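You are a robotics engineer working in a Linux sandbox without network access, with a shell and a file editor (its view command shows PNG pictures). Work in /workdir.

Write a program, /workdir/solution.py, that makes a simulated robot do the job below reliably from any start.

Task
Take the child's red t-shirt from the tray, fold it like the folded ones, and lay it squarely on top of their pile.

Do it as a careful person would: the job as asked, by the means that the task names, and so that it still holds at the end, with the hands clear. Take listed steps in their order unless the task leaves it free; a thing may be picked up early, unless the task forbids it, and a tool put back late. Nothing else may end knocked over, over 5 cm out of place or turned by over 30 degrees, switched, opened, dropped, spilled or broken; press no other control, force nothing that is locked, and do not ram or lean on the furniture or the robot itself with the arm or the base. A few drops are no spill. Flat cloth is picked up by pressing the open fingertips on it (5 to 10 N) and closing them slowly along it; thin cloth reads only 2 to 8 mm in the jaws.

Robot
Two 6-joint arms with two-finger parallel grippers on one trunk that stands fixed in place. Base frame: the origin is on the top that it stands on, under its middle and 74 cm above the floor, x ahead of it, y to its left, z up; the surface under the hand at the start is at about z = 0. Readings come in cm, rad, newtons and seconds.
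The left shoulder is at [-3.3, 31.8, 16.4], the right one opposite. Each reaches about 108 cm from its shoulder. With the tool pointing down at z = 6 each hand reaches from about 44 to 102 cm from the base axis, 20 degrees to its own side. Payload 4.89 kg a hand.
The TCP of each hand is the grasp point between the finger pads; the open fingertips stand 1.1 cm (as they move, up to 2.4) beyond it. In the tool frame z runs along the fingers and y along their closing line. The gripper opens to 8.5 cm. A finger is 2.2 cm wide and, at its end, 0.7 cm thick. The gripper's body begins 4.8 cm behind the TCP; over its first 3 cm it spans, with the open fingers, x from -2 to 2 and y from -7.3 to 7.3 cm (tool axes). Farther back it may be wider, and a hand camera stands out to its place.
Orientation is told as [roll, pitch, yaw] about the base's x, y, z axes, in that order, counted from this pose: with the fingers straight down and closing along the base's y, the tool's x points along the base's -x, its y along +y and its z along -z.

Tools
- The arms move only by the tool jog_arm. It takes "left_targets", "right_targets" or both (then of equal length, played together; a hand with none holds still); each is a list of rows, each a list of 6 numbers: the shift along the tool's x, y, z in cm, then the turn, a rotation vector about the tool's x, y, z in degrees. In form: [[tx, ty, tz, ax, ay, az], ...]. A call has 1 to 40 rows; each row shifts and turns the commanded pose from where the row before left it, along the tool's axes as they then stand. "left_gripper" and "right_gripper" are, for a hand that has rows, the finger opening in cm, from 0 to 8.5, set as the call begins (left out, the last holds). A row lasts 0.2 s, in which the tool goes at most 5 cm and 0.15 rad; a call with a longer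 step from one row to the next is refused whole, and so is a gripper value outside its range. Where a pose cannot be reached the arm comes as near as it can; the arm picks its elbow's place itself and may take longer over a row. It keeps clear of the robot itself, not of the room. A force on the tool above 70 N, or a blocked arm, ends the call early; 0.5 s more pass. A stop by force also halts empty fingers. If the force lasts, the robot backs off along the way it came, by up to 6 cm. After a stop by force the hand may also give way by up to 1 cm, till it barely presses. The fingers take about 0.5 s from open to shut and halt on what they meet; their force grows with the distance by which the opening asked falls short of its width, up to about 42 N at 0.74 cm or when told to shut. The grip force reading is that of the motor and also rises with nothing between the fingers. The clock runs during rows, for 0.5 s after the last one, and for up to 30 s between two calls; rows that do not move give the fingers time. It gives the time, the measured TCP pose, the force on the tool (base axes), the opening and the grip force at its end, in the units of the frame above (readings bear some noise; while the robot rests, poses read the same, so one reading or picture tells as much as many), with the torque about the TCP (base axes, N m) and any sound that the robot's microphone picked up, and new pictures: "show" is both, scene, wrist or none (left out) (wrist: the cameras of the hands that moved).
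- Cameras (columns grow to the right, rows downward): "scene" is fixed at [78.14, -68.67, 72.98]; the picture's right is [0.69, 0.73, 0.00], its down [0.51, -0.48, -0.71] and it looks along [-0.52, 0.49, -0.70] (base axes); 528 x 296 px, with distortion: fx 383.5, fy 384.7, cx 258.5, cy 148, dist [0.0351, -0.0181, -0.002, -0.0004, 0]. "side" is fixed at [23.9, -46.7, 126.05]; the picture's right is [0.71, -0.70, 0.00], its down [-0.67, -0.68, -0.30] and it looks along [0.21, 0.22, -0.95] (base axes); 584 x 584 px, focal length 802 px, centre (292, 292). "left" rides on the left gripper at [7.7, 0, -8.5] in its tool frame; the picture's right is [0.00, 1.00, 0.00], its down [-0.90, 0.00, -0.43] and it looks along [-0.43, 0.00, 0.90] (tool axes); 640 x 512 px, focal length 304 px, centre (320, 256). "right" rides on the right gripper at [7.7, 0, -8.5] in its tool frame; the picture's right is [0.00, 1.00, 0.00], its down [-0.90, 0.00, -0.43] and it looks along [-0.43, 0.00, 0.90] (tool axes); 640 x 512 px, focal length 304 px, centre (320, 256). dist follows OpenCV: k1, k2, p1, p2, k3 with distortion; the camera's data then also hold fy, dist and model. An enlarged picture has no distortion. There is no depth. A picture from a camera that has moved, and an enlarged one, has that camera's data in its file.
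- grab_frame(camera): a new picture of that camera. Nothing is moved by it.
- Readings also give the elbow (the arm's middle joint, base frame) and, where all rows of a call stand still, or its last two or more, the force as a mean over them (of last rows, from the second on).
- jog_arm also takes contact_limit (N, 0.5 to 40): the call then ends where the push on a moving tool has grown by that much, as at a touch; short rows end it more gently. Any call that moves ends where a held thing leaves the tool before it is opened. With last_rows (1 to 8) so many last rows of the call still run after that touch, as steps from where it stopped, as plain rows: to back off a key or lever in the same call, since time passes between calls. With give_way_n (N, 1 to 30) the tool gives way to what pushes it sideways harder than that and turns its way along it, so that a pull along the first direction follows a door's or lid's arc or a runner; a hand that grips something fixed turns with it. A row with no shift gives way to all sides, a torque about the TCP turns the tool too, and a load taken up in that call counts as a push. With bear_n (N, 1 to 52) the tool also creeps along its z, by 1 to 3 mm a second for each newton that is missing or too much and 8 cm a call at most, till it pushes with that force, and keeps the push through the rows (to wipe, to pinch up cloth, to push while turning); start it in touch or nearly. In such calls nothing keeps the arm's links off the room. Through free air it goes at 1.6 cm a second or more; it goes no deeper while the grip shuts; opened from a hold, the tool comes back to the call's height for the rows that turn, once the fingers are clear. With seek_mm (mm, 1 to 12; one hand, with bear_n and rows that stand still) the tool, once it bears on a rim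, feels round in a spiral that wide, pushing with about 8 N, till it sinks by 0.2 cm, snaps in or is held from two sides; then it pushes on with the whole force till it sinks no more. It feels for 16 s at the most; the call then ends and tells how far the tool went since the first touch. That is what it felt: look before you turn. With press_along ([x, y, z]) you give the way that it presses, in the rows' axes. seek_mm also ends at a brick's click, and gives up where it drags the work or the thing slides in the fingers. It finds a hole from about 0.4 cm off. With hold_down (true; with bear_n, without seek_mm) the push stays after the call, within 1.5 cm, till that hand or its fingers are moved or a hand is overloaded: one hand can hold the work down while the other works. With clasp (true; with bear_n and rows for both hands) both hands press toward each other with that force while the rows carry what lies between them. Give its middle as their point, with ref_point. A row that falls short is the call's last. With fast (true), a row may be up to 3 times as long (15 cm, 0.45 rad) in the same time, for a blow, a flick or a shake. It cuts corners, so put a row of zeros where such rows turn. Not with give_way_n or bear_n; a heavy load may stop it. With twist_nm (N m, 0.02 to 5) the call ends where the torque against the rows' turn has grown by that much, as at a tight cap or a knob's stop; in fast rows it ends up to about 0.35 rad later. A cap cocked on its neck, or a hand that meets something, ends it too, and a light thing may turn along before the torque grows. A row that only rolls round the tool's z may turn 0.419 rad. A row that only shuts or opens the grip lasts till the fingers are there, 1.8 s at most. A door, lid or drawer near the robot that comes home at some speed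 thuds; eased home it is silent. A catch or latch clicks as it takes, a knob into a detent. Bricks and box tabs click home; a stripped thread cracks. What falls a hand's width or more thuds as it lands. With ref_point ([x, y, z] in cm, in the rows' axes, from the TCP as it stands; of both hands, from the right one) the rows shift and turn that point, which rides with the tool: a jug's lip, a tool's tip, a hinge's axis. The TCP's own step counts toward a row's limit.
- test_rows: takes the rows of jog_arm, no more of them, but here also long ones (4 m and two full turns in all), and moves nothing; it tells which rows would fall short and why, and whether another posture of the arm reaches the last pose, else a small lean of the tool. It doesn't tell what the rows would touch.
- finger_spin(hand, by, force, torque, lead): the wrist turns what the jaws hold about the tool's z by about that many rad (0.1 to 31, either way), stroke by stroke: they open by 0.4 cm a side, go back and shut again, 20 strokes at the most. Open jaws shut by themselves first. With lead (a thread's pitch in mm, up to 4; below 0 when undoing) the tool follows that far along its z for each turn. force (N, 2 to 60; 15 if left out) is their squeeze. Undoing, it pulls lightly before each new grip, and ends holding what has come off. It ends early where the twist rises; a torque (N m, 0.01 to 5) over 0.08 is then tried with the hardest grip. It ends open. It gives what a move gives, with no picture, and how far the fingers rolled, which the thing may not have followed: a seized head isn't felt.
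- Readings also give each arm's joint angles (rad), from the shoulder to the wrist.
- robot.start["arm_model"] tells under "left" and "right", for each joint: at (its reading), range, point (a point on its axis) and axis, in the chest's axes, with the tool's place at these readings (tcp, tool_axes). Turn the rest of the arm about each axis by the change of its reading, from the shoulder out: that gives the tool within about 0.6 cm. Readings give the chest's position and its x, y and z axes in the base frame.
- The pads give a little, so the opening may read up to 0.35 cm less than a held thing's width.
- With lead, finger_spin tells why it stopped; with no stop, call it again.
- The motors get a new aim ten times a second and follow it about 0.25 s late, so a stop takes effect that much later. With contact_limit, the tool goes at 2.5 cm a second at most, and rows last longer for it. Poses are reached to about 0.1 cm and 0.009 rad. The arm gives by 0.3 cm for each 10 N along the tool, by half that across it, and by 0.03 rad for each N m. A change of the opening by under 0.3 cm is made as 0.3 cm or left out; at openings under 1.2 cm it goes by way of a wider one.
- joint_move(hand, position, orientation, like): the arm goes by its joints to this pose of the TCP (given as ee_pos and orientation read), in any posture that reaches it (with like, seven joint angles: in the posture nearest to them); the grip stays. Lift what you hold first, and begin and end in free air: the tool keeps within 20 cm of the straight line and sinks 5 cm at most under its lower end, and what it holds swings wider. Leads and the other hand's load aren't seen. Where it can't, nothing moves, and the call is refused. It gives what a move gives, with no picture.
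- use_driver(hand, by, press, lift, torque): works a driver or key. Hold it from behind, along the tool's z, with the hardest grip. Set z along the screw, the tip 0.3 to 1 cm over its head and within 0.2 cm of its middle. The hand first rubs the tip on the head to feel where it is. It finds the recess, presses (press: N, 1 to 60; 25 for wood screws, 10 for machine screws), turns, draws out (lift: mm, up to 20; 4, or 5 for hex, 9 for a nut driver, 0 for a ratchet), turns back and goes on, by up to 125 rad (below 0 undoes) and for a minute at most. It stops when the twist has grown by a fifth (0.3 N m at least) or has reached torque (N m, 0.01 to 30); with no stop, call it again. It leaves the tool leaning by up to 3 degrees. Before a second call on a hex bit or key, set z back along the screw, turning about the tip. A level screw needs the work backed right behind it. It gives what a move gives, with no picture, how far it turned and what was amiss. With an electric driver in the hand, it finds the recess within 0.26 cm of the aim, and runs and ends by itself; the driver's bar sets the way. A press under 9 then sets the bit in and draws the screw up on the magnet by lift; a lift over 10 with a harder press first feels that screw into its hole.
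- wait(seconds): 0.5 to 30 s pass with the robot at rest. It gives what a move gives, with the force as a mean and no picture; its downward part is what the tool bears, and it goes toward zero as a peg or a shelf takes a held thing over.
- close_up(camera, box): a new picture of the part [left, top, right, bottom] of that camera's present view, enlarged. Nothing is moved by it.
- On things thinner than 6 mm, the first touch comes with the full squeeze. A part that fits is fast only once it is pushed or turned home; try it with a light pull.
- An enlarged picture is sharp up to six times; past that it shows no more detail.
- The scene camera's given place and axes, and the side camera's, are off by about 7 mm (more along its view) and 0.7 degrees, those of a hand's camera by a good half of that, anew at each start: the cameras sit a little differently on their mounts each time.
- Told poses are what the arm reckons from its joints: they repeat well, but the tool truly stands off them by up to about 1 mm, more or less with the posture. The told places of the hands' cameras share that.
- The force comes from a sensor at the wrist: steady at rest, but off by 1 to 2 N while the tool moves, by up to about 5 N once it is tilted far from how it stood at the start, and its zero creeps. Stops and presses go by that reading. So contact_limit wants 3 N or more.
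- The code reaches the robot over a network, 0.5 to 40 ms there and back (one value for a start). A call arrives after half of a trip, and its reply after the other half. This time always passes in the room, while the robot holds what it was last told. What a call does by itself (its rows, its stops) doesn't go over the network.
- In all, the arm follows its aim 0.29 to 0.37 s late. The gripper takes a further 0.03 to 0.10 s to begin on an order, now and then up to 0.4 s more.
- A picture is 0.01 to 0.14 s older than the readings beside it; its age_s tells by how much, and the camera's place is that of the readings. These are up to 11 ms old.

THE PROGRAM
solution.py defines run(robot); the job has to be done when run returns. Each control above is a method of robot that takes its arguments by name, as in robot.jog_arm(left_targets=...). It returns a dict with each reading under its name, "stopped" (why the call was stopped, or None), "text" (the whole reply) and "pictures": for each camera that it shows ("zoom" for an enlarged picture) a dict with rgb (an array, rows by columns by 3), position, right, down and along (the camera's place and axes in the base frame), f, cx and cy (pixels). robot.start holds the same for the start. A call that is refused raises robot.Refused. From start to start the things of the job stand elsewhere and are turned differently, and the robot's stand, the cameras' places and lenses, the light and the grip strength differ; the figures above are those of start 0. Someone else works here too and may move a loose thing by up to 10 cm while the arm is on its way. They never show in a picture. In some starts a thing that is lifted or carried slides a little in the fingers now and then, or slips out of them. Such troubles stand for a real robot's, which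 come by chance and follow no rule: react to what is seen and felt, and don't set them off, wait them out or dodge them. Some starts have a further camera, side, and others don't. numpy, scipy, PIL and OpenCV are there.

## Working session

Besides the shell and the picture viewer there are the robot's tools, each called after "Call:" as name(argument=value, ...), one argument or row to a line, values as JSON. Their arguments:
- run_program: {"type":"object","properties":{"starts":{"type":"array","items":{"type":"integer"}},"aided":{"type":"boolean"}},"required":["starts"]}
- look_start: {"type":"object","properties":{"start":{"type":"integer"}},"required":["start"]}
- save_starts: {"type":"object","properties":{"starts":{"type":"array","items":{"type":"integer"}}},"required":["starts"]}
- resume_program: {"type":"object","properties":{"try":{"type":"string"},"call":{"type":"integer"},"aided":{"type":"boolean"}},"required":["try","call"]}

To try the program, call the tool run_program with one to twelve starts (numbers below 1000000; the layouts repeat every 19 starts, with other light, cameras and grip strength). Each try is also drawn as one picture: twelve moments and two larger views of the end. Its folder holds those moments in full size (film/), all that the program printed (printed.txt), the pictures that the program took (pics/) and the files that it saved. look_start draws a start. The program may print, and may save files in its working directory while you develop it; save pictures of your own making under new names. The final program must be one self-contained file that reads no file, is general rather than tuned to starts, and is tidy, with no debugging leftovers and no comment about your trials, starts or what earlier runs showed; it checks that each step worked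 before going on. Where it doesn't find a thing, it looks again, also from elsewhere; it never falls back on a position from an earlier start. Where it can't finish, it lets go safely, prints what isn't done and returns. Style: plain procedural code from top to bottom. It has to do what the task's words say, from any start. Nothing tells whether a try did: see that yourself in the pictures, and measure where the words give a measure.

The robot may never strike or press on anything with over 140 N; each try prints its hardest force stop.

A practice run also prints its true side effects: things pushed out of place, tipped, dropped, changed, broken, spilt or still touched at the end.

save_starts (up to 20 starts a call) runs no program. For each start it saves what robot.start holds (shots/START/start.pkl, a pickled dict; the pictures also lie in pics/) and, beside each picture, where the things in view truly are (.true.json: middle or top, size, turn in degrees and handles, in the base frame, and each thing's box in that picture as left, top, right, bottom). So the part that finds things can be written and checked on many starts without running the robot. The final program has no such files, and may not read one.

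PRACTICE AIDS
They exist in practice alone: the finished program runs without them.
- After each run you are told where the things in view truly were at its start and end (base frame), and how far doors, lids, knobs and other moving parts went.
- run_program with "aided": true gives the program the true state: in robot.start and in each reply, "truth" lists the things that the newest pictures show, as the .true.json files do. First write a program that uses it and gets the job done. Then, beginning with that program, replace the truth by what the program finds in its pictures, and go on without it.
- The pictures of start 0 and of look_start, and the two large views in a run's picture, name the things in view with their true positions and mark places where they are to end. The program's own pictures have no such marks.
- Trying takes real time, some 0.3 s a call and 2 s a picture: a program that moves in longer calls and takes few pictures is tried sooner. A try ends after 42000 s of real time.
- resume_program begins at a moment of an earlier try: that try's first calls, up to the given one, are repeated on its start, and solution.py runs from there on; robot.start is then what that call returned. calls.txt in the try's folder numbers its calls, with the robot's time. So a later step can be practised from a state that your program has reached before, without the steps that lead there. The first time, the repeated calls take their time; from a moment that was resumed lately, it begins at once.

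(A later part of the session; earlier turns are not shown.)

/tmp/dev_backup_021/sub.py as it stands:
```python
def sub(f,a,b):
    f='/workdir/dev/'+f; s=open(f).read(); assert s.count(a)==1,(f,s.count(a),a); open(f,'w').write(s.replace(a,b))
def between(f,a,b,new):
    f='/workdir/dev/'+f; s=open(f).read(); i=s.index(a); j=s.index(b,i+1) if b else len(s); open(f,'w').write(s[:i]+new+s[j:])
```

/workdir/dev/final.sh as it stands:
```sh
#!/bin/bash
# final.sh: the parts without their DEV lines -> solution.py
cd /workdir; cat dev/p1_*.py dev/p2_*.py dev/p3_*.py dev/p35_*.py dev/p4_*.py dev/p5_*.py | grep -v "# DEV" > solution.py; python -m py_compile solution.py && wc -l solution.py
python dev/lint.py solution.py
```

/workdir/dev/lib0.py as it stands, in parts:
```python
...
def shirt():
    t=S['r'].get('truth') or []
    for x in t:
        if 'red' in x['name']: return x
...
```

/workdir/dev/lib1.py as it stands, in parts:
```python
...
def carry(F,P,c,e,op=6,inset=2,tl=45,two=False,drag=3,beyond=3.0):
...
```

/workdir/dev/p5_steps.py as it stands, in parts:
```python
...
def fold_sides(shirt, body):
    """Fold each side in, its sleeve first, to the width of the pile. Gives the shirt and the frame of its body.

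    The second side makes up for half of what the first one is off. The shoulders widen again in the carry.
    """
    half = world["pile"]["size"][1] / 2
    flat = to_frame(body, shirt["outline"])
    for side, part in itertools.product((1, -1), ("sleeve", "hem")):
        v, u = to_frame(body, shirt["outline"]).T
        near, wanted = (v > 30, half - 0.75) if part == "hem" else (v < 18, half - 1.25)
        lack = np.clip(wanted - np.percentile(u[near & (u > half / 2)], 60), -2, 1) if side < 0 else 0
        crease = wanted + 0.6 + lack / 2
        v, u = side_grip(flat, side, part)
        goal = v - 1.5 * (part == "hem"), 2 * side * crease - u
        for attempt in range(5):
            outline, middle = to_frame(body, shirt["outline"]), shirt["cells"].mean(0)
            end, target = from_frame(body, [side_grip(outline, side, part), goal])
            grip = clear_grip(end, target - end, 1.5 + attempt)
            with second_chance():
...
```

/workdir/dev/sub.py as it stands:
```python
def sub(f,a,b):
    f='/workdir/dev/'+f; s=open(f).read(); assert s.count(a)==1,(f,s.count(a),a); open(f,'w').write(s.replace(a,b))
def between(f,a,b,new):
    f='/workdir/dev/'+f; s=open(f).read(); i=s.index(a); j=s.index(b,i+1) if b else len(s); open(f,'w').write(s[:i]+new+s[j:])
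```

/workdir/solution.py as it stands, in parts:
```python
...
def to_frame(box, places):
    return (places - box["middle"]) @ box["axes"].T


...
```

```bash
cd /workdir; grep -n "def plan_fold" -A62 dev/p4_plan.py; for d in runs/04[02]* runs/03[6-9]*; do [ -f $d/log.txt ] && { echo $d; grep "sides -1 hem" $d/log.txt | head -1 | cut -c1-200; }; done
```

```text
350:def plan_fold(grip, goal, end_height, half=0):
351-    """Joint angles to pinch the grip and take it over to the goal in an arch, with the fingers trailing."""
352-    reach = length(goal - grip)
353-    angles = np.linspace(0, np.pi, max(8, int(reach / 3)))[1:]
354-    shares = (1 - np.cos(angles)) / 2
355-    heights = 0.3 + (end_height - 0.3) * shares + 0.41 * reach * np.sin(angles)
356-    arch = raised(grip + shares[:, None] * (goal - grip), heights)
357-    tips = np.concatenate([raised(np.tile(grip, (PINCH + 1, 1)), APPROACH), arch])
358-    aheads = np.r_[np.zeros(PINCH + 1), -0.6 * angles / np.pi]
359-    stiffness = stiffness_along(len(tips), [0.6, 0.2, 1.5], [1, 0.5, 3])
360-    return plan_course([lambda _: (tips, np.full(len(tips), heading(goal - grip)), aheads, stiffness)], half)
361-
362-
363-def plan_pull(shirt, along, limit, cost_after):
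364-    """Joint angles for a hand to pull the flat shirt to where the next fold costs less than the limit; else None.
365-
366-    It is pulled by the middle of an edge, by preference that of the hem, which lies this way.
367-    """
368-    middle, best = shirt["cells"].mean(0), (limit, None)
369-    room = min(free_depth(shirt["outline"]).min(), 0) - 1.5
370-    for quarter, way in itertools.product(range(4), (5, 9)):
371-        out = direction(heading(along) + quarter * np.pi / 2)
372-        toll = way + (45 if quarter else 25)
373-        if toll < best[0] and free_depth(shirt["outline"] + way * out).min() > room:
374-            grip = extreme(shirt["cells"][np.abs((shirt["cells"] - middle) @ leftward(out)) < 0.3], out) - 1.5 * out
375-            cost, ways = plan_fold(grip, grip + (way + 0.5) * out, 1.0)
376-            best = min(best, (toll + cost + cost_after(way * out), ways), key=lambda choice: choice[0])
377-    print("   pull", round(limit, 1), round(best[0], 1), best[1] and list(best[1]))  # DEV
378-    return best[1]
379-
380-
381-def moved(box, local):
382-    return frame(from_frame(box, local), box["along"], box["size"])
383-
384-
385-def plan_carry(bundle, pile):
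386-    """Joint angles for both hands to peel the bundle up by its fold, turn it and lay it on the pile, collar first."""
387-    source = moved(bundle, (bundle["size"][0] / 2 - CARRY_INSET, 0))
388-    target = moved(pile, (bundle["size"][0] / 2 - CARRY_LEAD, 0))
389-    heights = np.linspace(0.8 + ground(bundle["middle"]), LAY[0, 1], 9)
390-    peel = raised(from_frame(source, np.outer(np.minimum(0.7 * (heights - heights[0]), 12), (-1, 0))), heights)
391-    lift = np.r_[peel[0] + np.outer(APPROACH, UP), peel[1:]]
392-    lay = raised(from_frame(target, LAY * (1, 0)), LAY[:, 1])
393-    first = heading(source["along"])
394-    shortest = angle_between(source, target)
395-
396-    def course(team, turn):
397-        count = int(max(length(lay[0] - lift[-1]) / 3.8, abs(turn) / 0.2)) + 3
398-        turns = first + turn * np.linspace(0, 1, count)
399-        offsets = {hand: side * raised(leftward(direction(turns)), 0) for hand, side in team.items()}
400-        ways, costs = arcs(offsets, lift[-1], lay[0], count)
401-        route = ways[(costs + snag_cost(ways, ways, 16).sum(1)).argmin()]
402-        tips = np.concatenate([lift, route[1:-1], lay])
403-        closings = np.r_[np.full(len(lift), first), turns[1:-1], np.full(len(lay), first + turn)]
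404-        stiffness = stiffness_along(len(tips), [0.3, 0.15, 0.4], [1, 0.3, 3])
405-        return tips, closings, np.zeros(len(tips)), stiffness
406-
407-    turns = [turn for turn in (shortest, shortest - np.copysign(2 * np.pi, shortest)) if abs(turn) < 4]
408-    return plan_course([functools.partial(course, turn=turn) for turn in turns], bundle["size"][1] / 2 - 1.8)
409-
410-
411-def swung(pile, shifts, turns, share, local):
412-    """Where a place on the pile is after this share of a slide, which is a steady turn about a fixed point."""
runs/040_start627
229.8 2760    sides -1 hem 9.1 -8.1/7.7 -8.2/8.0 -8.3/8.3 -8.5/9.0 -8.3/9.1 -7.2/9.1 -7.0/8.7 v 0.2 44.7
runs/040_start629
329.9 3705    sides -1 hem 9.7 -7.7/8.8 -8.0/8.6 -8.2/8.6 -8.4/8.5 -8.8/8.5 -9.0/8.0 -9.4/7.6 v 0.2 44.4
runs/040_start631
240.2 2965    sides -1 hem 9.4 -8.1/7.3 -8.3/7.7 -8.8/7.7 -9.3/7.9 -9.6/8.3 -9.2/8.4 -9.0/8.2 v 0.0 44.7
runs/040_start641
341.8 3752    sides -1 hem 9.0 -8.7/8.3 -8.7/8.6 -8.6/8.9 -8.1/9.1 -7.2/9.2 -7.3/8.9 -7.7/8.3 v 0.1 43.2
runs/040_start673
254.9 3182    sides -1 hem 9.7 -7.2/8.1 -7.3/8.3 -7.9/8.3 -8.6/8.4 -8.7/8.4 -8.4/8.0 -8.2/9.4 v 0.0 43.1
runs/040_start683
297.4 3378    sides -1 hem 9.6 -7.7/9.0 -7.5/9.4 -7.7/9.8 -8.8/10.0 -7.9/9.6 -7.4/8.5 -7.4/8.7 v 0.3 42.7
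runs/042_start705
332.5 3826    sides -1 hem 9.8 -8.5/8.8 -8.8/8.7 -8.9/8.5 -9.3/8.4 -9.8/7.8 -9.7/7.7 -9.5/7.4 v 0.4 43.8
runs/042_start708
236.8 3128    sides -1 hem 9.4 -8.4/8.4 -8.9/8.3 -8.7/8.3 -8.7/8.7 -8.1/8.9 -7.3/9.0 -6.7/8.9 v -0.2 43.4
runs/042_start709
runs/042_start712
237.6 3199    sides -1 hem 9.2 -8.3/8.3 -8.5/8.6 -8.6/8.9 -8.8/9.4 -9.1/9.5 -9.1/9.2 -9.0/8.6 v 0.2 44.9
runs/042_start714
runs/042_start716
327.0 3590    sides -1 hem 9.4 -8.3/8.1 -8.6/7.8 -8.5/7.6 -8.7/7.4 -8.6/7.5 -8.1/8.2 -8.7/8.1 v 0.3 44.1
runs/042_start719
325.6 3971    sides -1 hem 8.9 -7.8/7.8 -8.0/8.4 -7.9/8.7 -8.0/9.1 -7.8/9.7 -7.7/8.9 -7.2/8.4 v -0.2 43.3
runs/042_start720
241.9 3254    sides -1 hem 9.1 -7.7/7.8 -7.9/8.0 -8.1/8.3 -8.8/8.6 -8.9/9.2 -8.9/8.8 -9.0/9.3 v 0.4 43.9
runs/042_start721
271.5 3009    sides -1 hem 8.9 -7.5/9.2 -7.8/8.7 -7.7/8.5 -9.0/8.6 -12.4/9.1 -14.7/10.7 -10.2/11.6 v 0.3 42.8
runs/036_start570
228.3 1287    sides -1 hem 9.1 -7.4/8.0 -7.7/8.0 -8.4/8.0 -9.1/8.2 -9.2/8.3 -8.7/8.1 -8.2/8.4 v 0.4 44.9
runs/036_start572
315.4 1676    sides -1 hem 9.0 -8.4/9.2 -8.2/9.1 -8.3/8.0 -8.4/8.5 -8.6/8.6 -8.5/7.8 -8.3/7.6 v 0.0 43.2
runs/036_start574
230.8 1465    sides -1 hem 8.8 -8.4/7.6 -8.6/7.9 -8.5/8.1 -8.5/8.4 -8.4/8.7 -8.1/8.7 -7.5/9.3 v -0.3 43.8
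runs/036_start578
302.9 1928    sides -1 hem 8.7 -8.2/8.7 -8.0/9.2 -8.0/9.4 -8.5/9.6 -9.0/9.9 -9.5/9.6 -9.8/8.6 v 0.4 43.7
runs/036_start584
328.6 1873    sides -1 hem 9.0 -7.9/7.7 -7.8/8.3 -7.7/8.8 -8.0/9.1 -8.1/9.3 -8.1/8.8 -8.3/7.7 v 1.1 45.0
runs/036_start588
299.0 1641    sides -1 hem 8.9 -9.7/7.9 -9.5/8.4 -9.2/8.5 -8.9/8.7 -11.2/9.0 -14.9/9.1 -11.9/9.3 v -0.2 44.1
runs/037_start589
runs/037_start590
599.6 5811    sides -1 hem 9.2 -7.7/8.3 -7.6/8.4 -7.6/8.4 -7.6/8.2 -7.8/8.0 -8.5/7.3 -8.4/6.9 v 0.6 43.4
runs/037_start592
runs/037_start593
266.2 2887    sides -1 hem 9.2 -8.5/7.9 -8.6/8.0 -8.6/8.0 -8.5/8.3 -9.0/8.2 -9.0/7.8 -8.5/8.0 v -0.2 43.2
runs/037_start598
220.5 2401    sides -1 hem 9.2 -8.0/7.9 -8.1/7.9 -8.2/7.8 -8.4/8.0 -8.5/8.0 -8.5/7.9 -8.6/7.9 v -0.0 43.8
runs/037_start599
267.5 2853    sides -1 hem 9.1 -7.4/7.4 -7.9/8.1 -8.4/8.3 -8.7/8.8 -9.5/9.0 -9.8/8.5 -9.6/8.1 v 0.5 44.4
runs/038_start609
233.7 1929    sides -1 hem 9.0 -7.7/8.7 -7.8/9.0 -7.7/9.2 -7.6/9.6 -7.9/9.6 -8.1/9.3 -8.1/8.8 v -0.2 44.3
runs/038_start613
251.8 2131    sides -1 hem 9.2 -7.3/8.2 -7.8/10.8 -7.9/10.0 -8.7/9.9 -9.1/9.8 -8.8/9.0 -8.5/7.9 v 0.2 43.8
runs/038_start614
331.6 2227    sides -1 hem 9.1 -7.3/7.9 -7.8/8.5 -7.7/8.4 -7.7/8.5 -8.2/8.7 -9.0/8.5 -9.0/8.9 v 0.2 44.4
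runs/038_start621
334.9 2395    sides -1 hem 8.8 -8.0/8.0 -8.3/8.4 -8.4/8.5 -8.6/8.7 -8.7/8.6 -8.2/8.7 -7.9/8.7 v -0.2 42.9
runs/038_start623
222.4 1703    sides -1 hem 8.6 -7.7/8.3 -7.9/8.4 -8.5/8.7 -9.1/9.0 -9.2/9.9 -8.3/9.6 -8.2/10.0 v -0.1 44.2
runs/038_start626
242.3 2099    sides -1 hem 9.4 -8.0/8.5 -7.9/8.8 -8.0/8.6 -10.0/8.6 -14.0/9.1 -16.3/8.8 -3.0/8.8 v -0.1 44.5
runs/039_start632
242.6 3068    sides -1 hem 10.0 -8.2/7.0 -8.5/7.1 -8.6/7.1 -8.8/7.5 -9.3/7.9 -9.2/7.8 -9.3/8.6 v 0.4 44.2
runs/039_start635
241.7 2639    sides -1 hem 9.3 -8.5/8.7 -7.9/8.9 -7.3/8.8 -7.3/8.8 -7.7/8.9 -8.9/9.1 -9.4/9.1 v 0.4 44.6
runs/039_start645
322.7 2943    sides -1 hem 9.4 -8.9/8.0 -9.0/8.3 -9.3/8.5 -9.0/8.8 -8.8/9.1 -8.6/8.7 -8.3/8.7 v 0.1 44.4
runs/039_start651
232.4 2840    sides -1 hem 9.4 -7.3/9.2 -7.2/9.9 -7.2/8.5 -7.3/8.8 -7.7/9.0 -7.5/8.8 -7.0/8.8 v 0.0 43.9
runs/039_start654
257.6 3116    sides -1 hem 9.4 -7.4/7.7 -7.9/8.0 -8.3/8.2 -8.7/8.5 -8.7/8.8 -8.6/8.4 -8.4/8.4 v 0.1 44.5
runs/039_start664
370.2 3477    sides -1 hem 9.8 -8.2/8.8 -8.6/8.9 -8.8/8.7 -9.5/8.6 -10.2/8.8 -9.5/8.7 -8.9/8.4 v -0.2 43.2
```

```bash
cd /workdir; ls runs/042_start708/keep | grep jpg | tr '\n' ' '; echo; ls runs/042_start721/keep | grep jpg | tr '\n' ' '; echo; grep -n "grab_frame" runs/042_start708/calls.txt | head -30 | cut -c1-60; cat dev/pic.py
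```

```text
004_left.jpg 007_left.jpg 012_right.jpg 015_right.jpg 017_right.jpg 020_left.jpg 022_left.jpg 025_right.jpg 030_left.jpg 050_right.jpg 055_left.jpg 068_left.jpg 073_left.jpg 084_left.jpg 086_left.jpg 096_left.jpg 099_left.jpg 109_left.jpg 111_left.jpg 121_left.jpg 124_left.jpg 134_left.jpg 137_left.jpg 149_right.jpg 151_left.jpg 155_left.jpg 170_left.jpg 172_right.jpg 174_left.jpg 176_left.jpg 180_left.jpg 193_right.jpg 197_left.jpg 211_left.jpg 215_left.jpg 234_left.jpg 239_left.jpg 242_left.jpg 254_left.jpg 257_left.jpg 269_left.jpg 273_left.jpg 284_right.jpg 288_left.jpg 299_left.jpg 303_left.jpg 314_left.jpg 317_right.jpg 320_left.jpg 330_left.jpg 332_right.jpg 336_left.jpg 347_left.jpg 350_left.jpg 362_right.jpg 364_right.jpg 367_left.jpg 379_left.jpg 381_right.jpg 384_left.jpg 395_left.jpg 399_left.jpg 408_left.jpg 410_left.jpg 419_left.jpg 422_left.jpg 431_left.jpg 433_left.jpg 442_left.jpg 444_left.jpg 454_left.jpg 457_left.jpg 467_right.jpg 469_left.jpg 471_left.jpg 482_left.jpg 491_left.jpg 500_left.jpg 511_right.jpg 521_left.jpg 530_left.jpg 531_left.jpg 534_left.jpg 547_right.jpg 556_left.jpg 565_left.jpg 575_left.jpg 584_left.jpg 593_left.jpg 602_left.jpg 611_left.jpg 621_left.jpg 
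004_left.jpg 007_left.jpg 012_right.jpg 015_right.jpg 017_right.jpg 020_left.jpg 022_left.jpg 025_right.jpg 030_left.jpg 054_right.jpg 056_right.jpg 060_left.jpg 074_left.jpg 076_right.jpg 081_left.jpg 092_left.jpg 094_left.jpg 104_left.jpg 106_left.jpg 117_left.jpg 121_right.jpg 131_right.jpg 133_right.jpg 136_right.jpg 146_right.jpg 150_left.jpg 161_left.jpg 163_left.jpg 164_left.jpg 176_right.jpg 186_right.jpg 187_right.jpg 191_left.jpg 205_left.jpg 216_left.jpg 227_right.jpg 229_right.jpg 231_left.jpg 234_left.jpg 238_left.jpg 251_left.jpg 253_left.jpg 255_left.jpg 259_left.jpg 261_left.jpg 264_left.jpg 268_left.jpg 287_left.jpg 290_right.jpg 294_left.jpg 309_right.jpg 314_left.jpg 325_right.jpg 327_right.jpg 330_right.jpg 333_left.jpg 348_left.jpg 350_right.jpg 353_left.jpg 368_left.jpg 371_left.jpg 388_left.jpg 392_left.jpg 393_right.jpg 411_right.jpg 413_right.jpg 415_right.jpg 418_left.jpg 431_right.jpg 433_right.jpg 436_left.jpg 440_left.jpg 442_right.jpg 444_right.jpg 446_left.jpg 449_left.jpg 464_right.jpg 466_left.jpg 470_left.jpg 487_right.jpg 490_left.jpg 502_left.jpg 504_right.jpg 507_left.jpg 518_left.jpg 520_right.jpg 523_left.jpg 535_left.jpg 537_right.jpg 540_left.jpg 552_right.jpg 556_left.jpg 567_right.jpg 571_left.jpg 583_right.jpg 585_right.jpg 588_left.jpg 600_right.jpg 604_right.jpg 608_right.jpg 611_right.jpg 614_left.jpg 626_right.jpg 
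3:3 8.4 s grab_frame
5:5 14.0 s grab_frame
8:8 25.8 s grab_frame
10:10 31.3 s grab_frame
12:12 33.9 s grab_frame
14:14 41.6 s grab_frame
16:16 44.3 s grab_frame
18:18 47.5 s grab_frame
21:21 88.1 s grab_frame
37:37 118.5 s grab_frame
40:40 134.6 s grab_frame
51:51 159.0 s grab_frame
55:55 168.0 s grab_frame
64:64 183.0 s grab_frame
66:66 186.0 s grab_frame
75:75 199.3 s grab_frame
77:77 205.6 s grab_frame
86:86 220.8 s grab_frame
88:88 223.7 s grab_frame
97:97 236.9 s grab_frame
99:99 243.8 s grab_frame
108:108 257.3 s grab_frame
111:111 267.3 s grab_frame
121:121 288.0 s grab_frame
123:123 292.3 s grab_frame
126:126 303.4 s grab_frame
139:139 341.3 s grab_frame
141:141 349.3 s grab_frame
143:143 351.5 s grab_frame
145:145 354.1 s grab_frame
#!/usr/bin/env python3
# pic.py cols px_per_cm half run:pic[p],pic... : orthophotos aligned with the red shirt's box ('p' = on the pile); prints its size
import sys,re; sys.path.insert(0,'/workdir/dev')
from data import *; from shirts import load
cols,sc,half=int(sys.argv[1]),float(sys.argv[2]),float(sys.argv[3]); ims=[]
S.shown=lambda v,p,z=0:np.ones(p.shape[:-1],bool)
W=pickle.load(open('/workdir/dev/worlds.pkl','rb'))
for r in sys.argv[4:]:
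    r,_,ks=r.partition(':'); r=glob.glob('/workdir/runs/'+r.replace('_','_start',1))[0]; S.world['table']=W[int(r.split('start')[-1])%19]['table']
    for k in ks.split(','):
        z=6.2 if k[-1]=='p' else 1.2; k=int(k.strip('p'))
        f=(glob.glob(r+'/pics/%03d_*.png'%k)+glob.glob(r+'/keep/%03d_*.jpg'%k))[0]
        v=load(f); s=S.find_shirt(dict(v,hand=0),z); b=S.shirt_box(s); b=S.turned(b,b['axes'][b['size'].argmax()])
        size=np.ptp(S.to_frame(b,s['outline']),axis=0).round(1)
        ims.append(label(ortho(v,patch(b['middle'],S.heading(b['along']),half,sc),z),r.split('start')[-1]+' '+f.split('/')[-1][:5]+' %.1fx%.1f'%tuple(size)))
sheet(ims,cols)
```

```bash
cd /workdir; dev/pic.py 4 8 26 042_708:121,134,149,170 042_721:131,146,161,176
```

```text
bash: dev/pic.py: Permission denied
```

View /tmp/m.png

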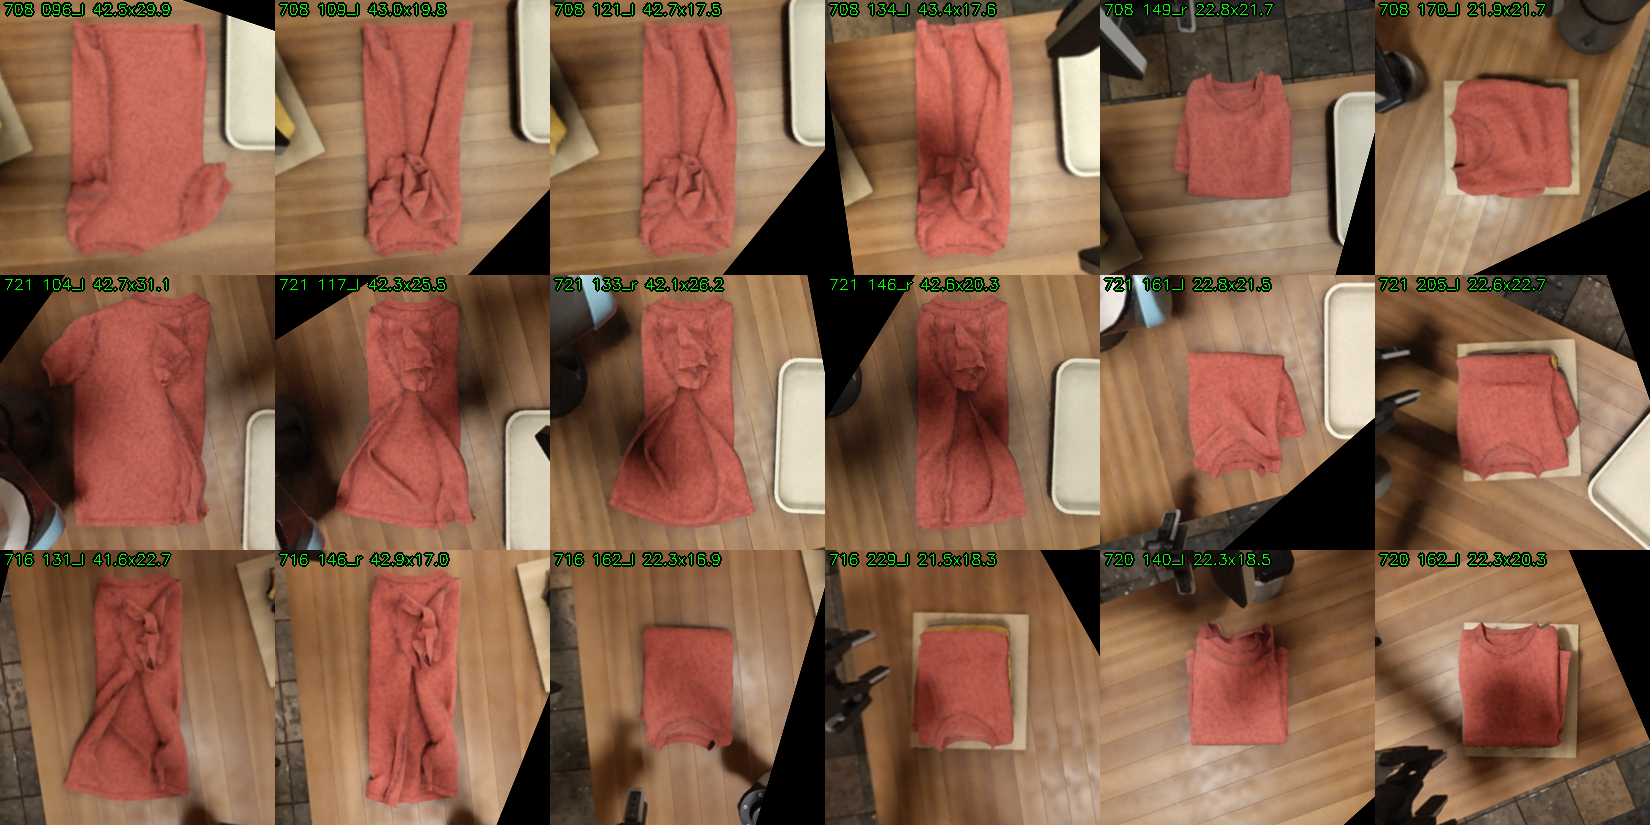

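```bash
cd /workdir/dev; cat > /tmp/e1.py <<'EOF'
from sub import *
f='p5_steps.py'
sub(f,'''    The second side makes up for half of what the first one is off. The shoulders widen again in the carry.
''','''    The second side makes up for half of what the first one is off. The shoulders widen again in the carry.
    A corner of the hem that has crept out meanwhile is folded in once more.
''')
sub(f,'''    for side, part in itertools.product((1, -1), ("sleeve", "hem")):
        v, u = to_frame(body, shirt["outline"]).T
        near, wanted = (v > 30, half - 0.75) if part == "hem" else (v < 18, half - 1.25)
''','''    for done, (side, part) in enumerate([*itertools.product((1, -1), ("sleeve", "hem")), (1, "hem"), (-1, "hem")]):
        v, u = to_frame(body, shirt["outline"]).T
        near, wanted = (v > 30, half - 0.75) if part == "hem" else (v < 18, half - 1.25)
        if done >= 4 and (side * u[near]).max() < half + 1.3:
            continue
''')
EOF
PYTHONPATH=. python /tmp/e1.py; cd ..; dev/final.sh; grep -n "DEV\|inject" solution.py; grep -n "def fold_sides" -A32 solution.py; cp solution.py dev/old/final043.py; python -c "
for s in range(722,761): print(s,s%19,end='; ')"
```

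```text
1730 solution.py
unused top: set()
1546:def fold_sides(shirt, body):
1547-    """Fold each side in, its sleeve first, to the width of the pile. Gives the shirt and the frame of its body.
1548-
1549-    The second side makes up for half of what the first one is off. The shoulders widen again in the carry.
1550-    A corner of the hem that has crept out meanwhile is folded in once more.
1551-    """
1552-    half = world["pile"]["size"][1] / 2
1553-    flat = to_frame(body, shirt["outline"])
1554-    for done, (side, part) in enumerate([*itertools.product((1, -1), ("sleeve", "hem")), (1, "hem"), (-1, "hem")]):
1555-        v, u = to_frame(body, shirt["outline"]).T
1556-        near, wanted = (v > 30, half - 0.75) if part == "hem" else (v < 18, half - 1.25)
1557-        if done >= 4 and (side * u[near]).max() < half + 1.3:
1558-            continue
1559-        lack = np.clip(wanted - np.percentile(u[near & (u > half / 2)], 60), -2, 1) if side < 0 else 0
1560-        crease = wanted + 0.6 + lack / 2
1561-        v, u = side_grip(flat, side, part)
1562-        goal = v - 1.5 * (part == "hem"), 2 * side * crease - u
1563-        for attempt in range(5):
1564-            outline, middle = to_frame(body, shirt["outline"]), shirt["cells"].mean(0)
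1565-            end, target = from_frame(body, [side_grip(outline, side, part), goal])
1566-            grip = clear_grip(end, target - end, 1.5 + attempt)
1567-            with second_chance():
1568-                fold(shirt, body["along"], grip, target + end - grip, *((1.2, 0) if part == "hem" else (1.8, 13)))
1569-            shirt = see_shirt(surroundings(shirt, 2))
1570-            body = dict(body, middle=body["middle"] + shirt["cells"].mean(0) - middle)
1571-            body = track(body, outline[side * outline[:, 1] < 3], shirt["outline"])
1572-            v, u = to_frame(body, shirt["outline"]).T
1573-            if (side * u[v > 30 if part == "hem" else v < 18]).max() < half + 2.2:
1574-                break
1575-        else:
1576-            raise OutOfShape(f"a {part} would not stay folded in")
1577-    return shirt, body
1578-
722 0; 723 1; 724 2; 725 3; 726 4; 727 5; 728 6; 729 7; 730 8; 731 9; 732 10; 733 11; 734 12; 735 13; 736 14; 737 15; 738 16; 739 17; 740 18; 741 0; 742 1; 743 2; 744 3; 745 4; 746 5; 747 6; 748 7; 749 8; 750 9; 751 10; 752 11; 753 12; 754 13; 755 14; 756 15; 757 16; 758 17; 759 18; 760 0; 
```

Call:
run_program(
  starts=[722,723,724,725,726,727],
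)

```text
start 722: the program ran to its end; ended at 306 s after 128 calls; force stops 0; side effects: none; picture: runs/043_start722/film.png
truly, at the start (base frame, cm): small red t-shirt middle [54.9, -38.4, 3.9], its own corners (two of the hem, then the upper outer ends) [[59.6, -38.5, 0.7], [55.6, -37.2, 0.5], [51.5, -30.5, 0.5], [55.4, -48.7, 0.5]], the middle of its top edge [49.5, -38.9, 1.1], 20% lying open; wash tray middle [54.5, -38.9, 1.6], turned 81.0 degrees
truly, at the end (base frame, cm): small red t-shirt middle [53.4, 36.6, 6.3], its own corners (two of the hem, then the upper outer ends) [[45.7, 34.1, 5.8], [46.2, 40.2, 6.7], [50.9, 43.3, 5.9], [49.9, 34.7, 6.5]], the middle of its top edge [42.6, 38.9, 5.1], 27% lying open; folded t-shirt middle [53.0, 36.0, 3.9], turned 82.0 degrees; folded t-shirt middle [53.3, 37.5, 1.8], turned 80.0 degrees; linen board middle [53.2, 36.5, 0.4], turned 81.0 degrees
The shirt lies on the pile, 23.1 by 19.9 cm and within 1.6 cm of its edges.

start 723: the program ran to its end; ended at 324 s after 133 calls; force stops 0; side effects: none; picture: runs/043_start723/film.png
truly, at the start (base frame, cm): small red t-shirt middle [53.7, -37.8, 3.9], its own corners (two of the hem, then the upper outer ends) [[58.3, -37.3, 0.7], [54.2, -36.6, 0.5], [49.2, -30.5, 0.5], [55.5, -48.0, 0.5]], the middle of its top edge [48.3, -39.1, 1.1], 21% lying open; wash tray middle [53.3, -38.4, 1.6], turned 89.0 degrees; folded t-shirt middle [51.8, 26.9, 3.9], turned 94.0 degrees; folded t-shirt middle [51.6, 27.6, 1.8], turned 91.0 degrees
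truly, at the end (base frame, cm): small red t-shirt middle [51.8, 26.6, 6.3], its own corners (two of the hem, then the upper outer ends) [[43.9, 23.3, 6.0], [43.5, 28.8, 5.8], [49.2, 30.2, 6.7], [51.2, 23.7, 6.8]], the middle of its top edge [40.8, 25.6, 5.1], 27% lying open; folded t-shirt middle [51.8, 26.9, 3.9], turned 94.0 degrees; folded t-shirt middle [51.6, 27.6, 1.8], turned 91.0 degrees; linen board middle [51.9, 27.4, 0.4], turned 92.0 degrees
The shirt lies on the pile, 23.3 by 18.8 cm and within 1.1 cm of its edges.

start 724: the program ran to its end; ended at 640 s after 240 calls; force stops 0; side effects: none; picture: runs/043_start724/film.png
truly, at the start (base frame, cm): small red t-shirt middle [35.9, -2.0, 3.9], its own corners (two of the hem, then the upper outer ends) [[39.2, 1.2, 0.7], [35.5, -0.7, 0.5], [27.9, 1.0, 0.5], [43.6, -9.0, 0.5]], the middle of its top edge [32.4, -6.4, 1.1], 21% lying open; wash tray middle [36.0, -2.8, 1.6], turned 127.0 degrees
truly, at the end (base frame, cm): small red t-shirt middle [-17.8, 49.8, 6.4], its own corners (two of the hem, then the upper outer ends) [[-21.3, 41.9, 6.1], [-24.3, 45.8, 6.8], [-22.8, 52.1, 6.6], [-15.3, 42.9, 5.7]], the middle of its top edge [-25.1, 41.3, 5.0], 26% lying open; folded t-shirt middle [-17.3, 49.6, 3.9], turned 135.0 degrees; folded t-shirt middle [-17.9, 50.3, 1.8], turned 133.0 degrees; linen board middle [-17.6, 50.0, 0.4], turned 134.0 degrees
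The shirt lies on the pile, 22.6 by 18.8 cm and within 0.9 cm of its edges.

start 725: the program ran to its end; ended at 633 s after 237 calls; force stops 0; side effects: none; picture: runs/043_start725/film.png
truly, at the start (base frame, cm): small red t-shirt middle [40.3, -1.0, 3.9], its own corners (two of the hem, then the upper outer ends) [[43.7, 2.1, 0.7], [40.0, 0.3, 0.5], [32.3, 2.1, 0.5], [47.8, -8.2, 0.5]], the middle of its top edge [36.8, -5.3, 1.1], 21% lying open; wash tray middle [40.3, -1.8, 1.6], turned 126.0 degrees
truly, at the end (base frame, cm): small red t-shirt middle [-14.2, 52.2, 6.1], its own corners (two of the hem, then the upper outer ends) [[-13.5, 43.5, 5.7], [-19.8, 47.9, 6.0], [-17.6, 52.0, 5.9], [-18.5, 47.8, 6.7]], the middle of its top edge [-22.0, 43.7, 5.1], 31% lying open; folded t-shirt middle [-14.2, 51.1, 3.9], turned 143.0 degrees; folded t-shirt middle [-14.5, 51.1, 1.8], turned 141.0 degrees; linen board middle [-14.5, 51.5, 0.4], turned 142.0 degrees
The shirt lies on the pile, 24.7 by 21.4 cm and within 1.5 cm of its edges.

start 726: the program ran to its end; ended at 318 s after 130 calls; force stops 0; side effects: none; picture: runs/043_start726/film.png
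truly, at the start (base frame, cm): small red t-shirt middle [57.6, -49.3, 3.9], its own corners (two of the hem, then the upper outer ends) [[62.1, -48.1, 0.7], [57.9, -48.1, 0.5], [52.0, -42.9, 0.5], [61.1, -59.1, 0.5]], the middle of its top edge [52.5, -51.5, 1.1], 20% lying open; wash tray middle [57.3, -50.0, 1.6], turned 98.0 degrees; folded t-shirt middle [51.8, 15.5, 3.9], turned 112.0 degrees; folded t-shirt middle [51.6, 16.3, 1.8], turned 110.0 degrees; linen board middle [51.8, 16.0, 0.4], turned 111.0 degrees
truly, at the end (base frame, cm): small red t-shirt middle [52.9, 15.9, 6.3], its own corners (two of the hem, then the upper outer ends) [[48.0, 8.5, 5.6], [47.2, 16.3, 6.6], [52.4, 16.7, 5.7], [51.6, 12.3, 5.5]], the middle of its top edge [42.3, 11.7, 5.1], 29% lying open; folded t-shirt middle [51.9, 15.5, 3.9], turned 112.0 degrees; folded t-shirt middle [51.6, 16.3, 1.8], turned 110.0 degrees; linen board middle [51.8, 16.0, 0.4], turned 111.0 degrees
The shirt lies on the pile, 22.6 by 19.3 cm and within 0.7 cm of its edges.

start 727: the program ran to its end; ended at 624 s after 299 calls; force stops 0; side effects: none; picture: runs/043_start727/film.png
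truly, at the start (base frame, cm): small red t-shirt middle [66.8, -28.7, 3.9], its own corners (two of the hem, then the upper outer ends) [[69.9, -25.3, 0.7], [66.4, -27.4, 0.5], [58.6, -26.2, 0.5], [74.9, -35.2, 0.5]], the middle of its top edge [63.7, -33.2, 1.1], 21% lying open; folded t-shirt middle [21.0, 15.4, 3.9], turned 155.0 degrees; wash tray middle [66.9, -29.4, 1.6], turned 130.0 degrees; folded t-shirt middle [20.4, 15.7, 1.8], turned 153.0 degrees; linen board middle [20.6, 15.7, 0.4], turned 154.0 degrees
truly, at the end (base frame, cm): small red t-shirt middle [20.9, 14.4, 6.3], its own corners (two of the hem, then the upper outer ends) [[21.3, 7.3, 6.4], [15.0, 7.7, 5.8], [18.5, 13.8, 6.2], [24.0, 10.1, 5.8]], the middle of its top edge [15.5, 4.6, 4.9], 28% lying open; folded t-shirt middle [21.4, 14.5, 3.9], turned 160.0 degrees; folded t-shirt middle [20.6, 15.0, 1.8], turned 157.0 degrees; linen board middle [21.0, 14.8, 0.4], turned 159.0 degrees
The shirt lies on the pile, 22.1 by 18.5 cm and within 1.7 cm of its edges.
```

```bash
cd /workdir; for d in runs/043_*; do echo $d $(ls $d/pics | grep png | tail -12 | tr '\n' ' '); done; ls runs/043_start725/film
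```

```text
runs/043_start722 084_right.png 087_right.png 097_right.png 099_right.png 110_right.png 112_right.png 122_right.png 126_left.png 137_right.png 140_left.png 143_left.png 157_left.png
runs/043_start723 090_left.png 100_left.png 103_left.png 113_left.png 117_right.png 127_right.png 131_left.png 142_right.png 144_left.png 146_left.png 150_left.png 163_left.png
runs/043_start724 175_left.png 184_left.png 195_left.png 205_left.png 207_left.png 212_left.png 225_right.png 237_left.png 246_left.png 257_left.png 268_left.png 280_left.png
runs/043_start725 168_left.png 179_left.png 193_left.png 206_left.png 217_left.png 226_left.png 227_left.png 232_left.png 245_left.png 257_left.png 267_left.png 277_left.png
runs/043_start726 087_right.png 097_right.png 099_right.png 110_right.png 112_right.png 122_right.png 126_left.png 137_right.png 139_right.png 142_right.png 145_left.png 159_right.png
runs/043_start727 242_left.png 244_left.png 247_left.png 261_right.png 271_left.png 281_left.png 290_left.png 300_left.png 311_right.png 321_left.png 331_left.png 340_left.png
00_0s.png
01_22s.png
02_44s.png
03_100s.png
04_125s.png
05_180s.png
06_219s.png
07_281s.png
08_358s.png
09_451s.png
10_531s.png
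11_633s.png
```

View /workdir/runs/043_start725/film.png

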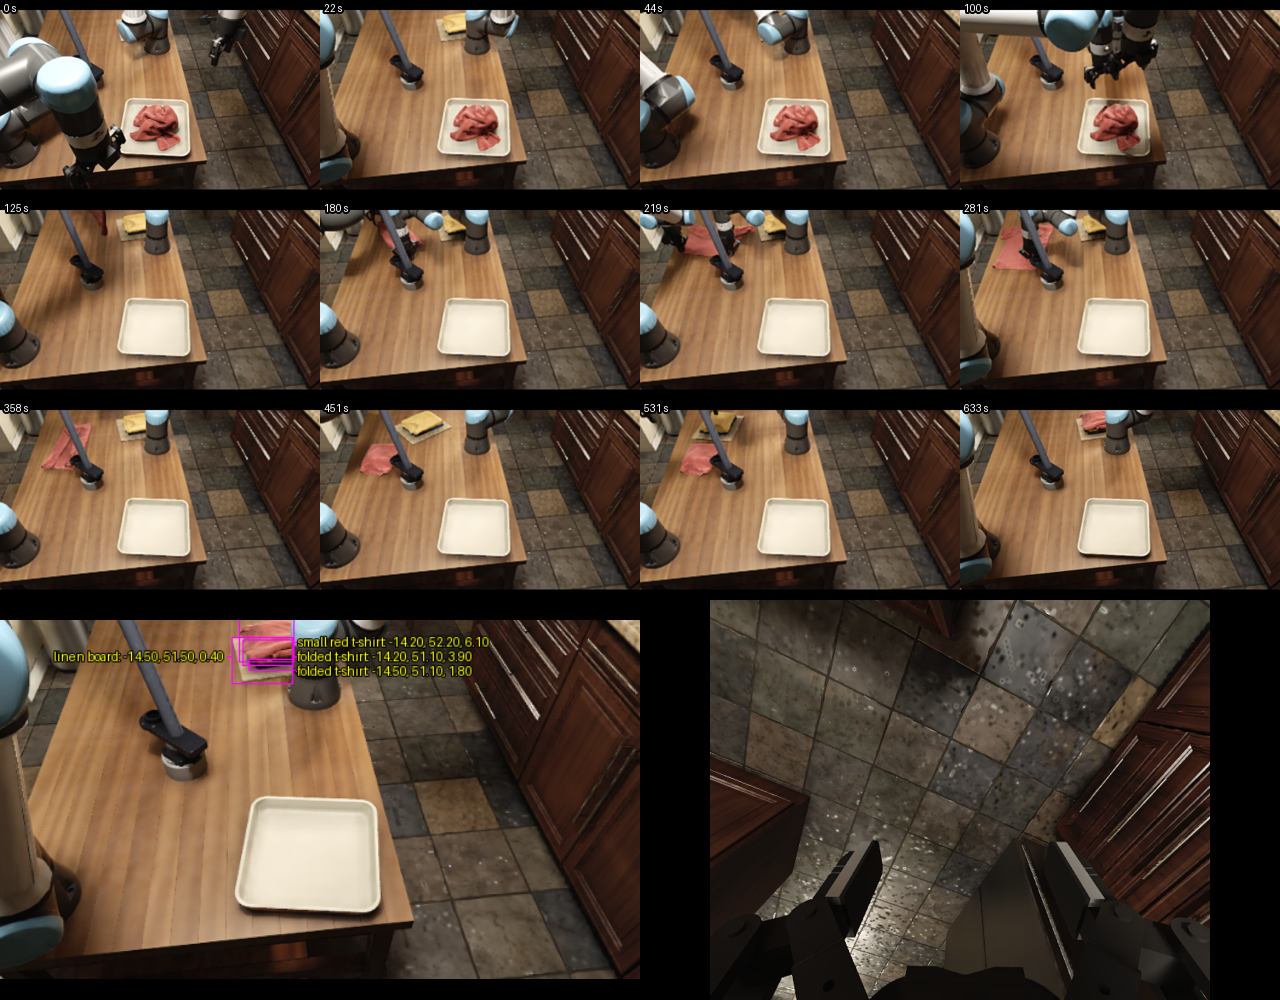

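```bash
cd /workdir; python dev/pic.py 4 10 19 043_722:157p 043_723:163p 043_724:280p 043_725:168,245p,277p 043_726:159p 043_727:340p
```

```text
(no output)
```

View /tmp/m.png

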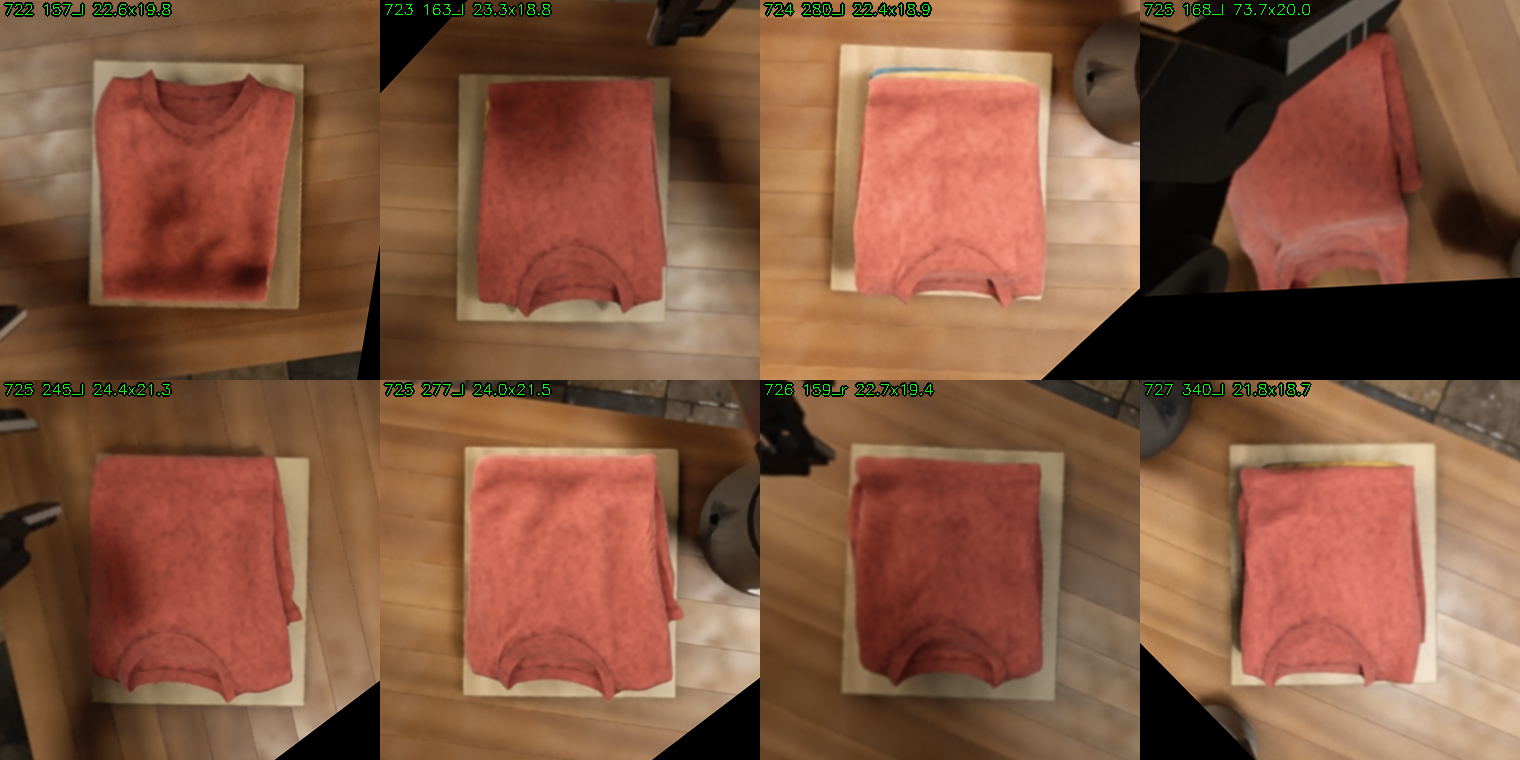

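```bash
cd /workdir; ls runs/043_start725/pics | grep png | tr '\n' ' '; echo; ls runs/043_start727/pics | grep png | tr '\n' ' '
```

```text
000_left.png 000_right.png 000_scene.png 000_side.png 005_left.png 008_left.png 013_right.png 016_right.png 018_right.png 021_left.png 024_left.png 027_right.png 029_left.png 032_right.png 037_left.png 057_left.png 064_left.png 077_right.png 081_left.png 094_left.png 095_zoom.png 099_left.png 109_left.png 111_left.png 121_left.png 123_left.png 133_left.png 138_right.png 148_right.png 153_left.png 164_left.png 166_left.png 168_left.png 179_left.png 193_left.png 206_left.png 217_left.png 226_left.png 227_left.png 232_left.png 245_left.png 257_left.png 267_left.png 277_left.png 
000_left.png 000_right.png 000_scene.png 000_side.png 004_left.png 007_left.png 012_right.png 015_right.png 017_right.png 020_left.png 022_left.png 025_right.png 030_left.png 050_right.png 055_left.png 068_left.png 069_zoom.png 073_left.png 084_left.png 086_left.png 096_left.png 099_left.png 109_left.png 111_left.png 121_left.png 124_left.png 134_left.png 137_left.png 149_right.png 151_left.png 153_left.png 165_left.png 174_left.png 184_left.png 194_left.png 203_left.png 213_left.png 223_left.png 232_left.png 242_left.png 244_left.png 247_left.png 261_right.png 271_left.png 281_left.png 290_left.png 300_left.png 311_right.png 321_left.png 331_left.png 340_left.png 
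```

```bash
cd /workdir; python dev/pic.py 4 8 26 043_725:94,109,121,133,148,164,227,245p
```

```text
(no output)
```

View /tmp/m.png

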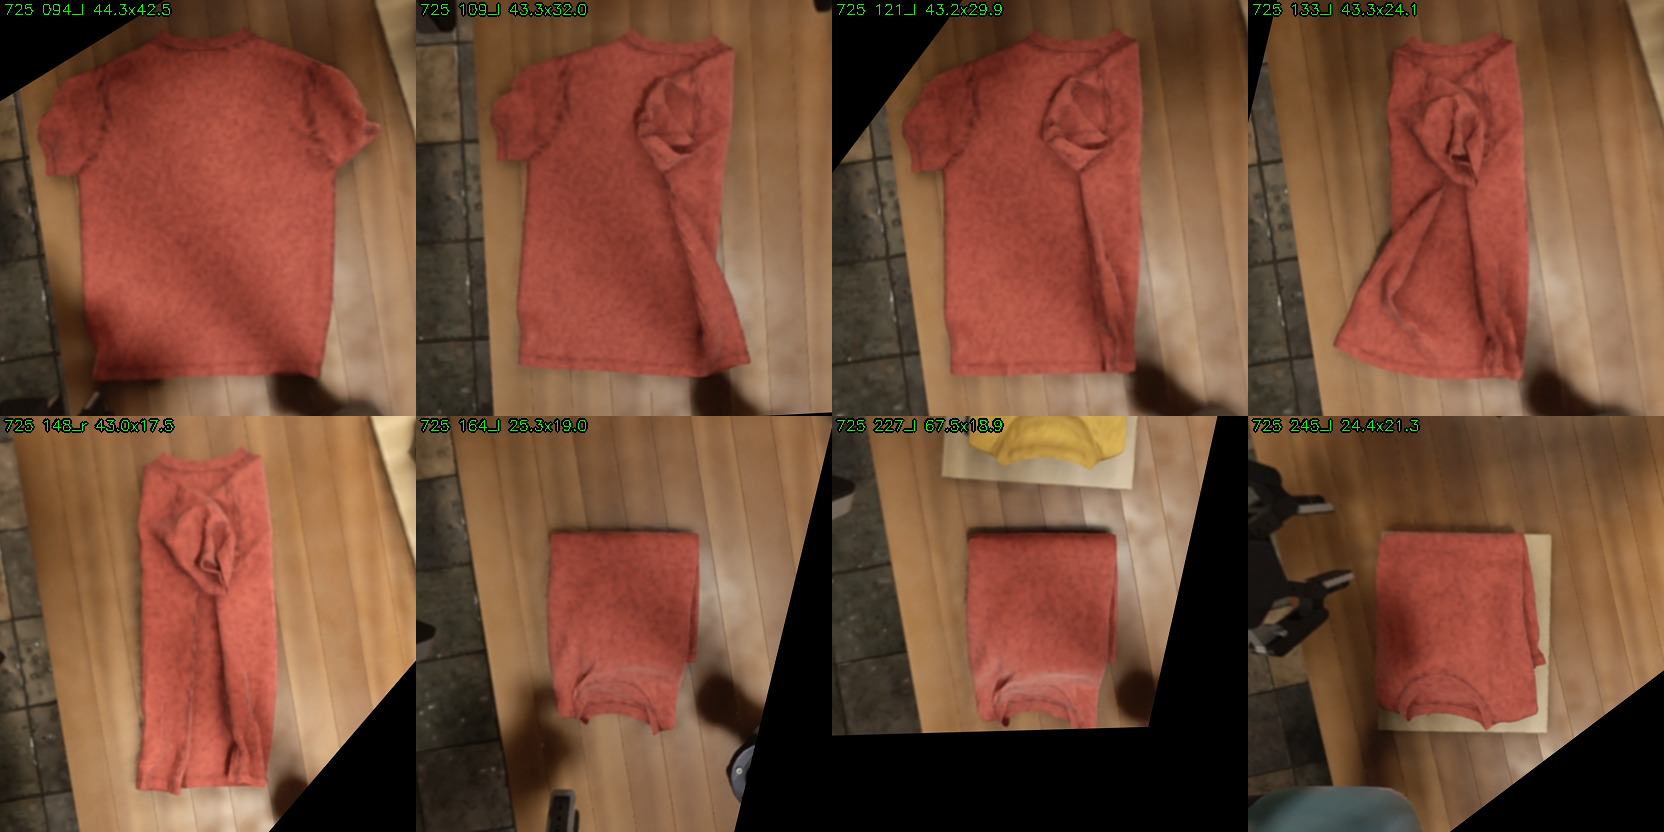

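```bash
cd /workdir; cat > /tmp/w.py <<'EOF'
import glob,re,numpy as np
R=[];B=[];N=[]
for f in sorted(glob.glob('runs/03[5-9]*/log.txt')+glob.glob('runs/04*/log.txt')):
    L=open(f).read().splitlines()
    r=[i for i,l in enumerate(L) if ' result ' in l]
    if not r: continue
    i=r[0]
    def w(l): return np.array([[float(a),float(b)] for a,b in re.findall(r'(-?\d+\.\d)/(-?\d+\.\d)',l)])
    res=w(L[i]); b=[l for l in L[:i] if ' box ' in l]; s=[l for l in L[:i] if ' sides ' in l]
    n=[l for l in L[i:] if 'neat?' in l]
    if len(res)<7 or not b: continue
    bw=w(b[-1]); sw=w(s[-1])
    print(f[5:17],'strip',np.ptp(sw,axis=1).round(1),'pile',np.ptp(res,axis=1).round(1),n[0].split('neat?')[1])
    R.append(np.ptp(res,axis=1)); B.append(np.ptp(sw,axis=1)); N.append([float(x) for x in re.findall(r'\d+\.\d*',n[0].split('neat?')[1])])
print(np.median(B,0).round(1),np.median(R,0).round(1)); N=np.array(N); print(np.percentile(N,[0,10,50,90,100],axis=0).round(2))
B=np.array(B);R=np.array(R)
for k,name in((5,'hem'),(1,'sleeve')): print(name,np.polyfit(B[:,k],N[:,1],1).round(2),np.corrcoef(B[:,k],N[:,1])[0,1].round(2), np.corrcoef(B[:,k],N[:,2])[0,1].round(2))
EOF
python /tmp/w.py
```

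```text
Traceback (most recent call last):
  File "/tmp/w.py", line 13, in <module>
    print(f[5:17],'strip',np.ptp(sw,axis=1).round(1),'pile',np.ptp(res,axis=1).round(1),n[0].split('neat?')[1])
                                                                                        ~^^^
IndexError: list index out of range
```

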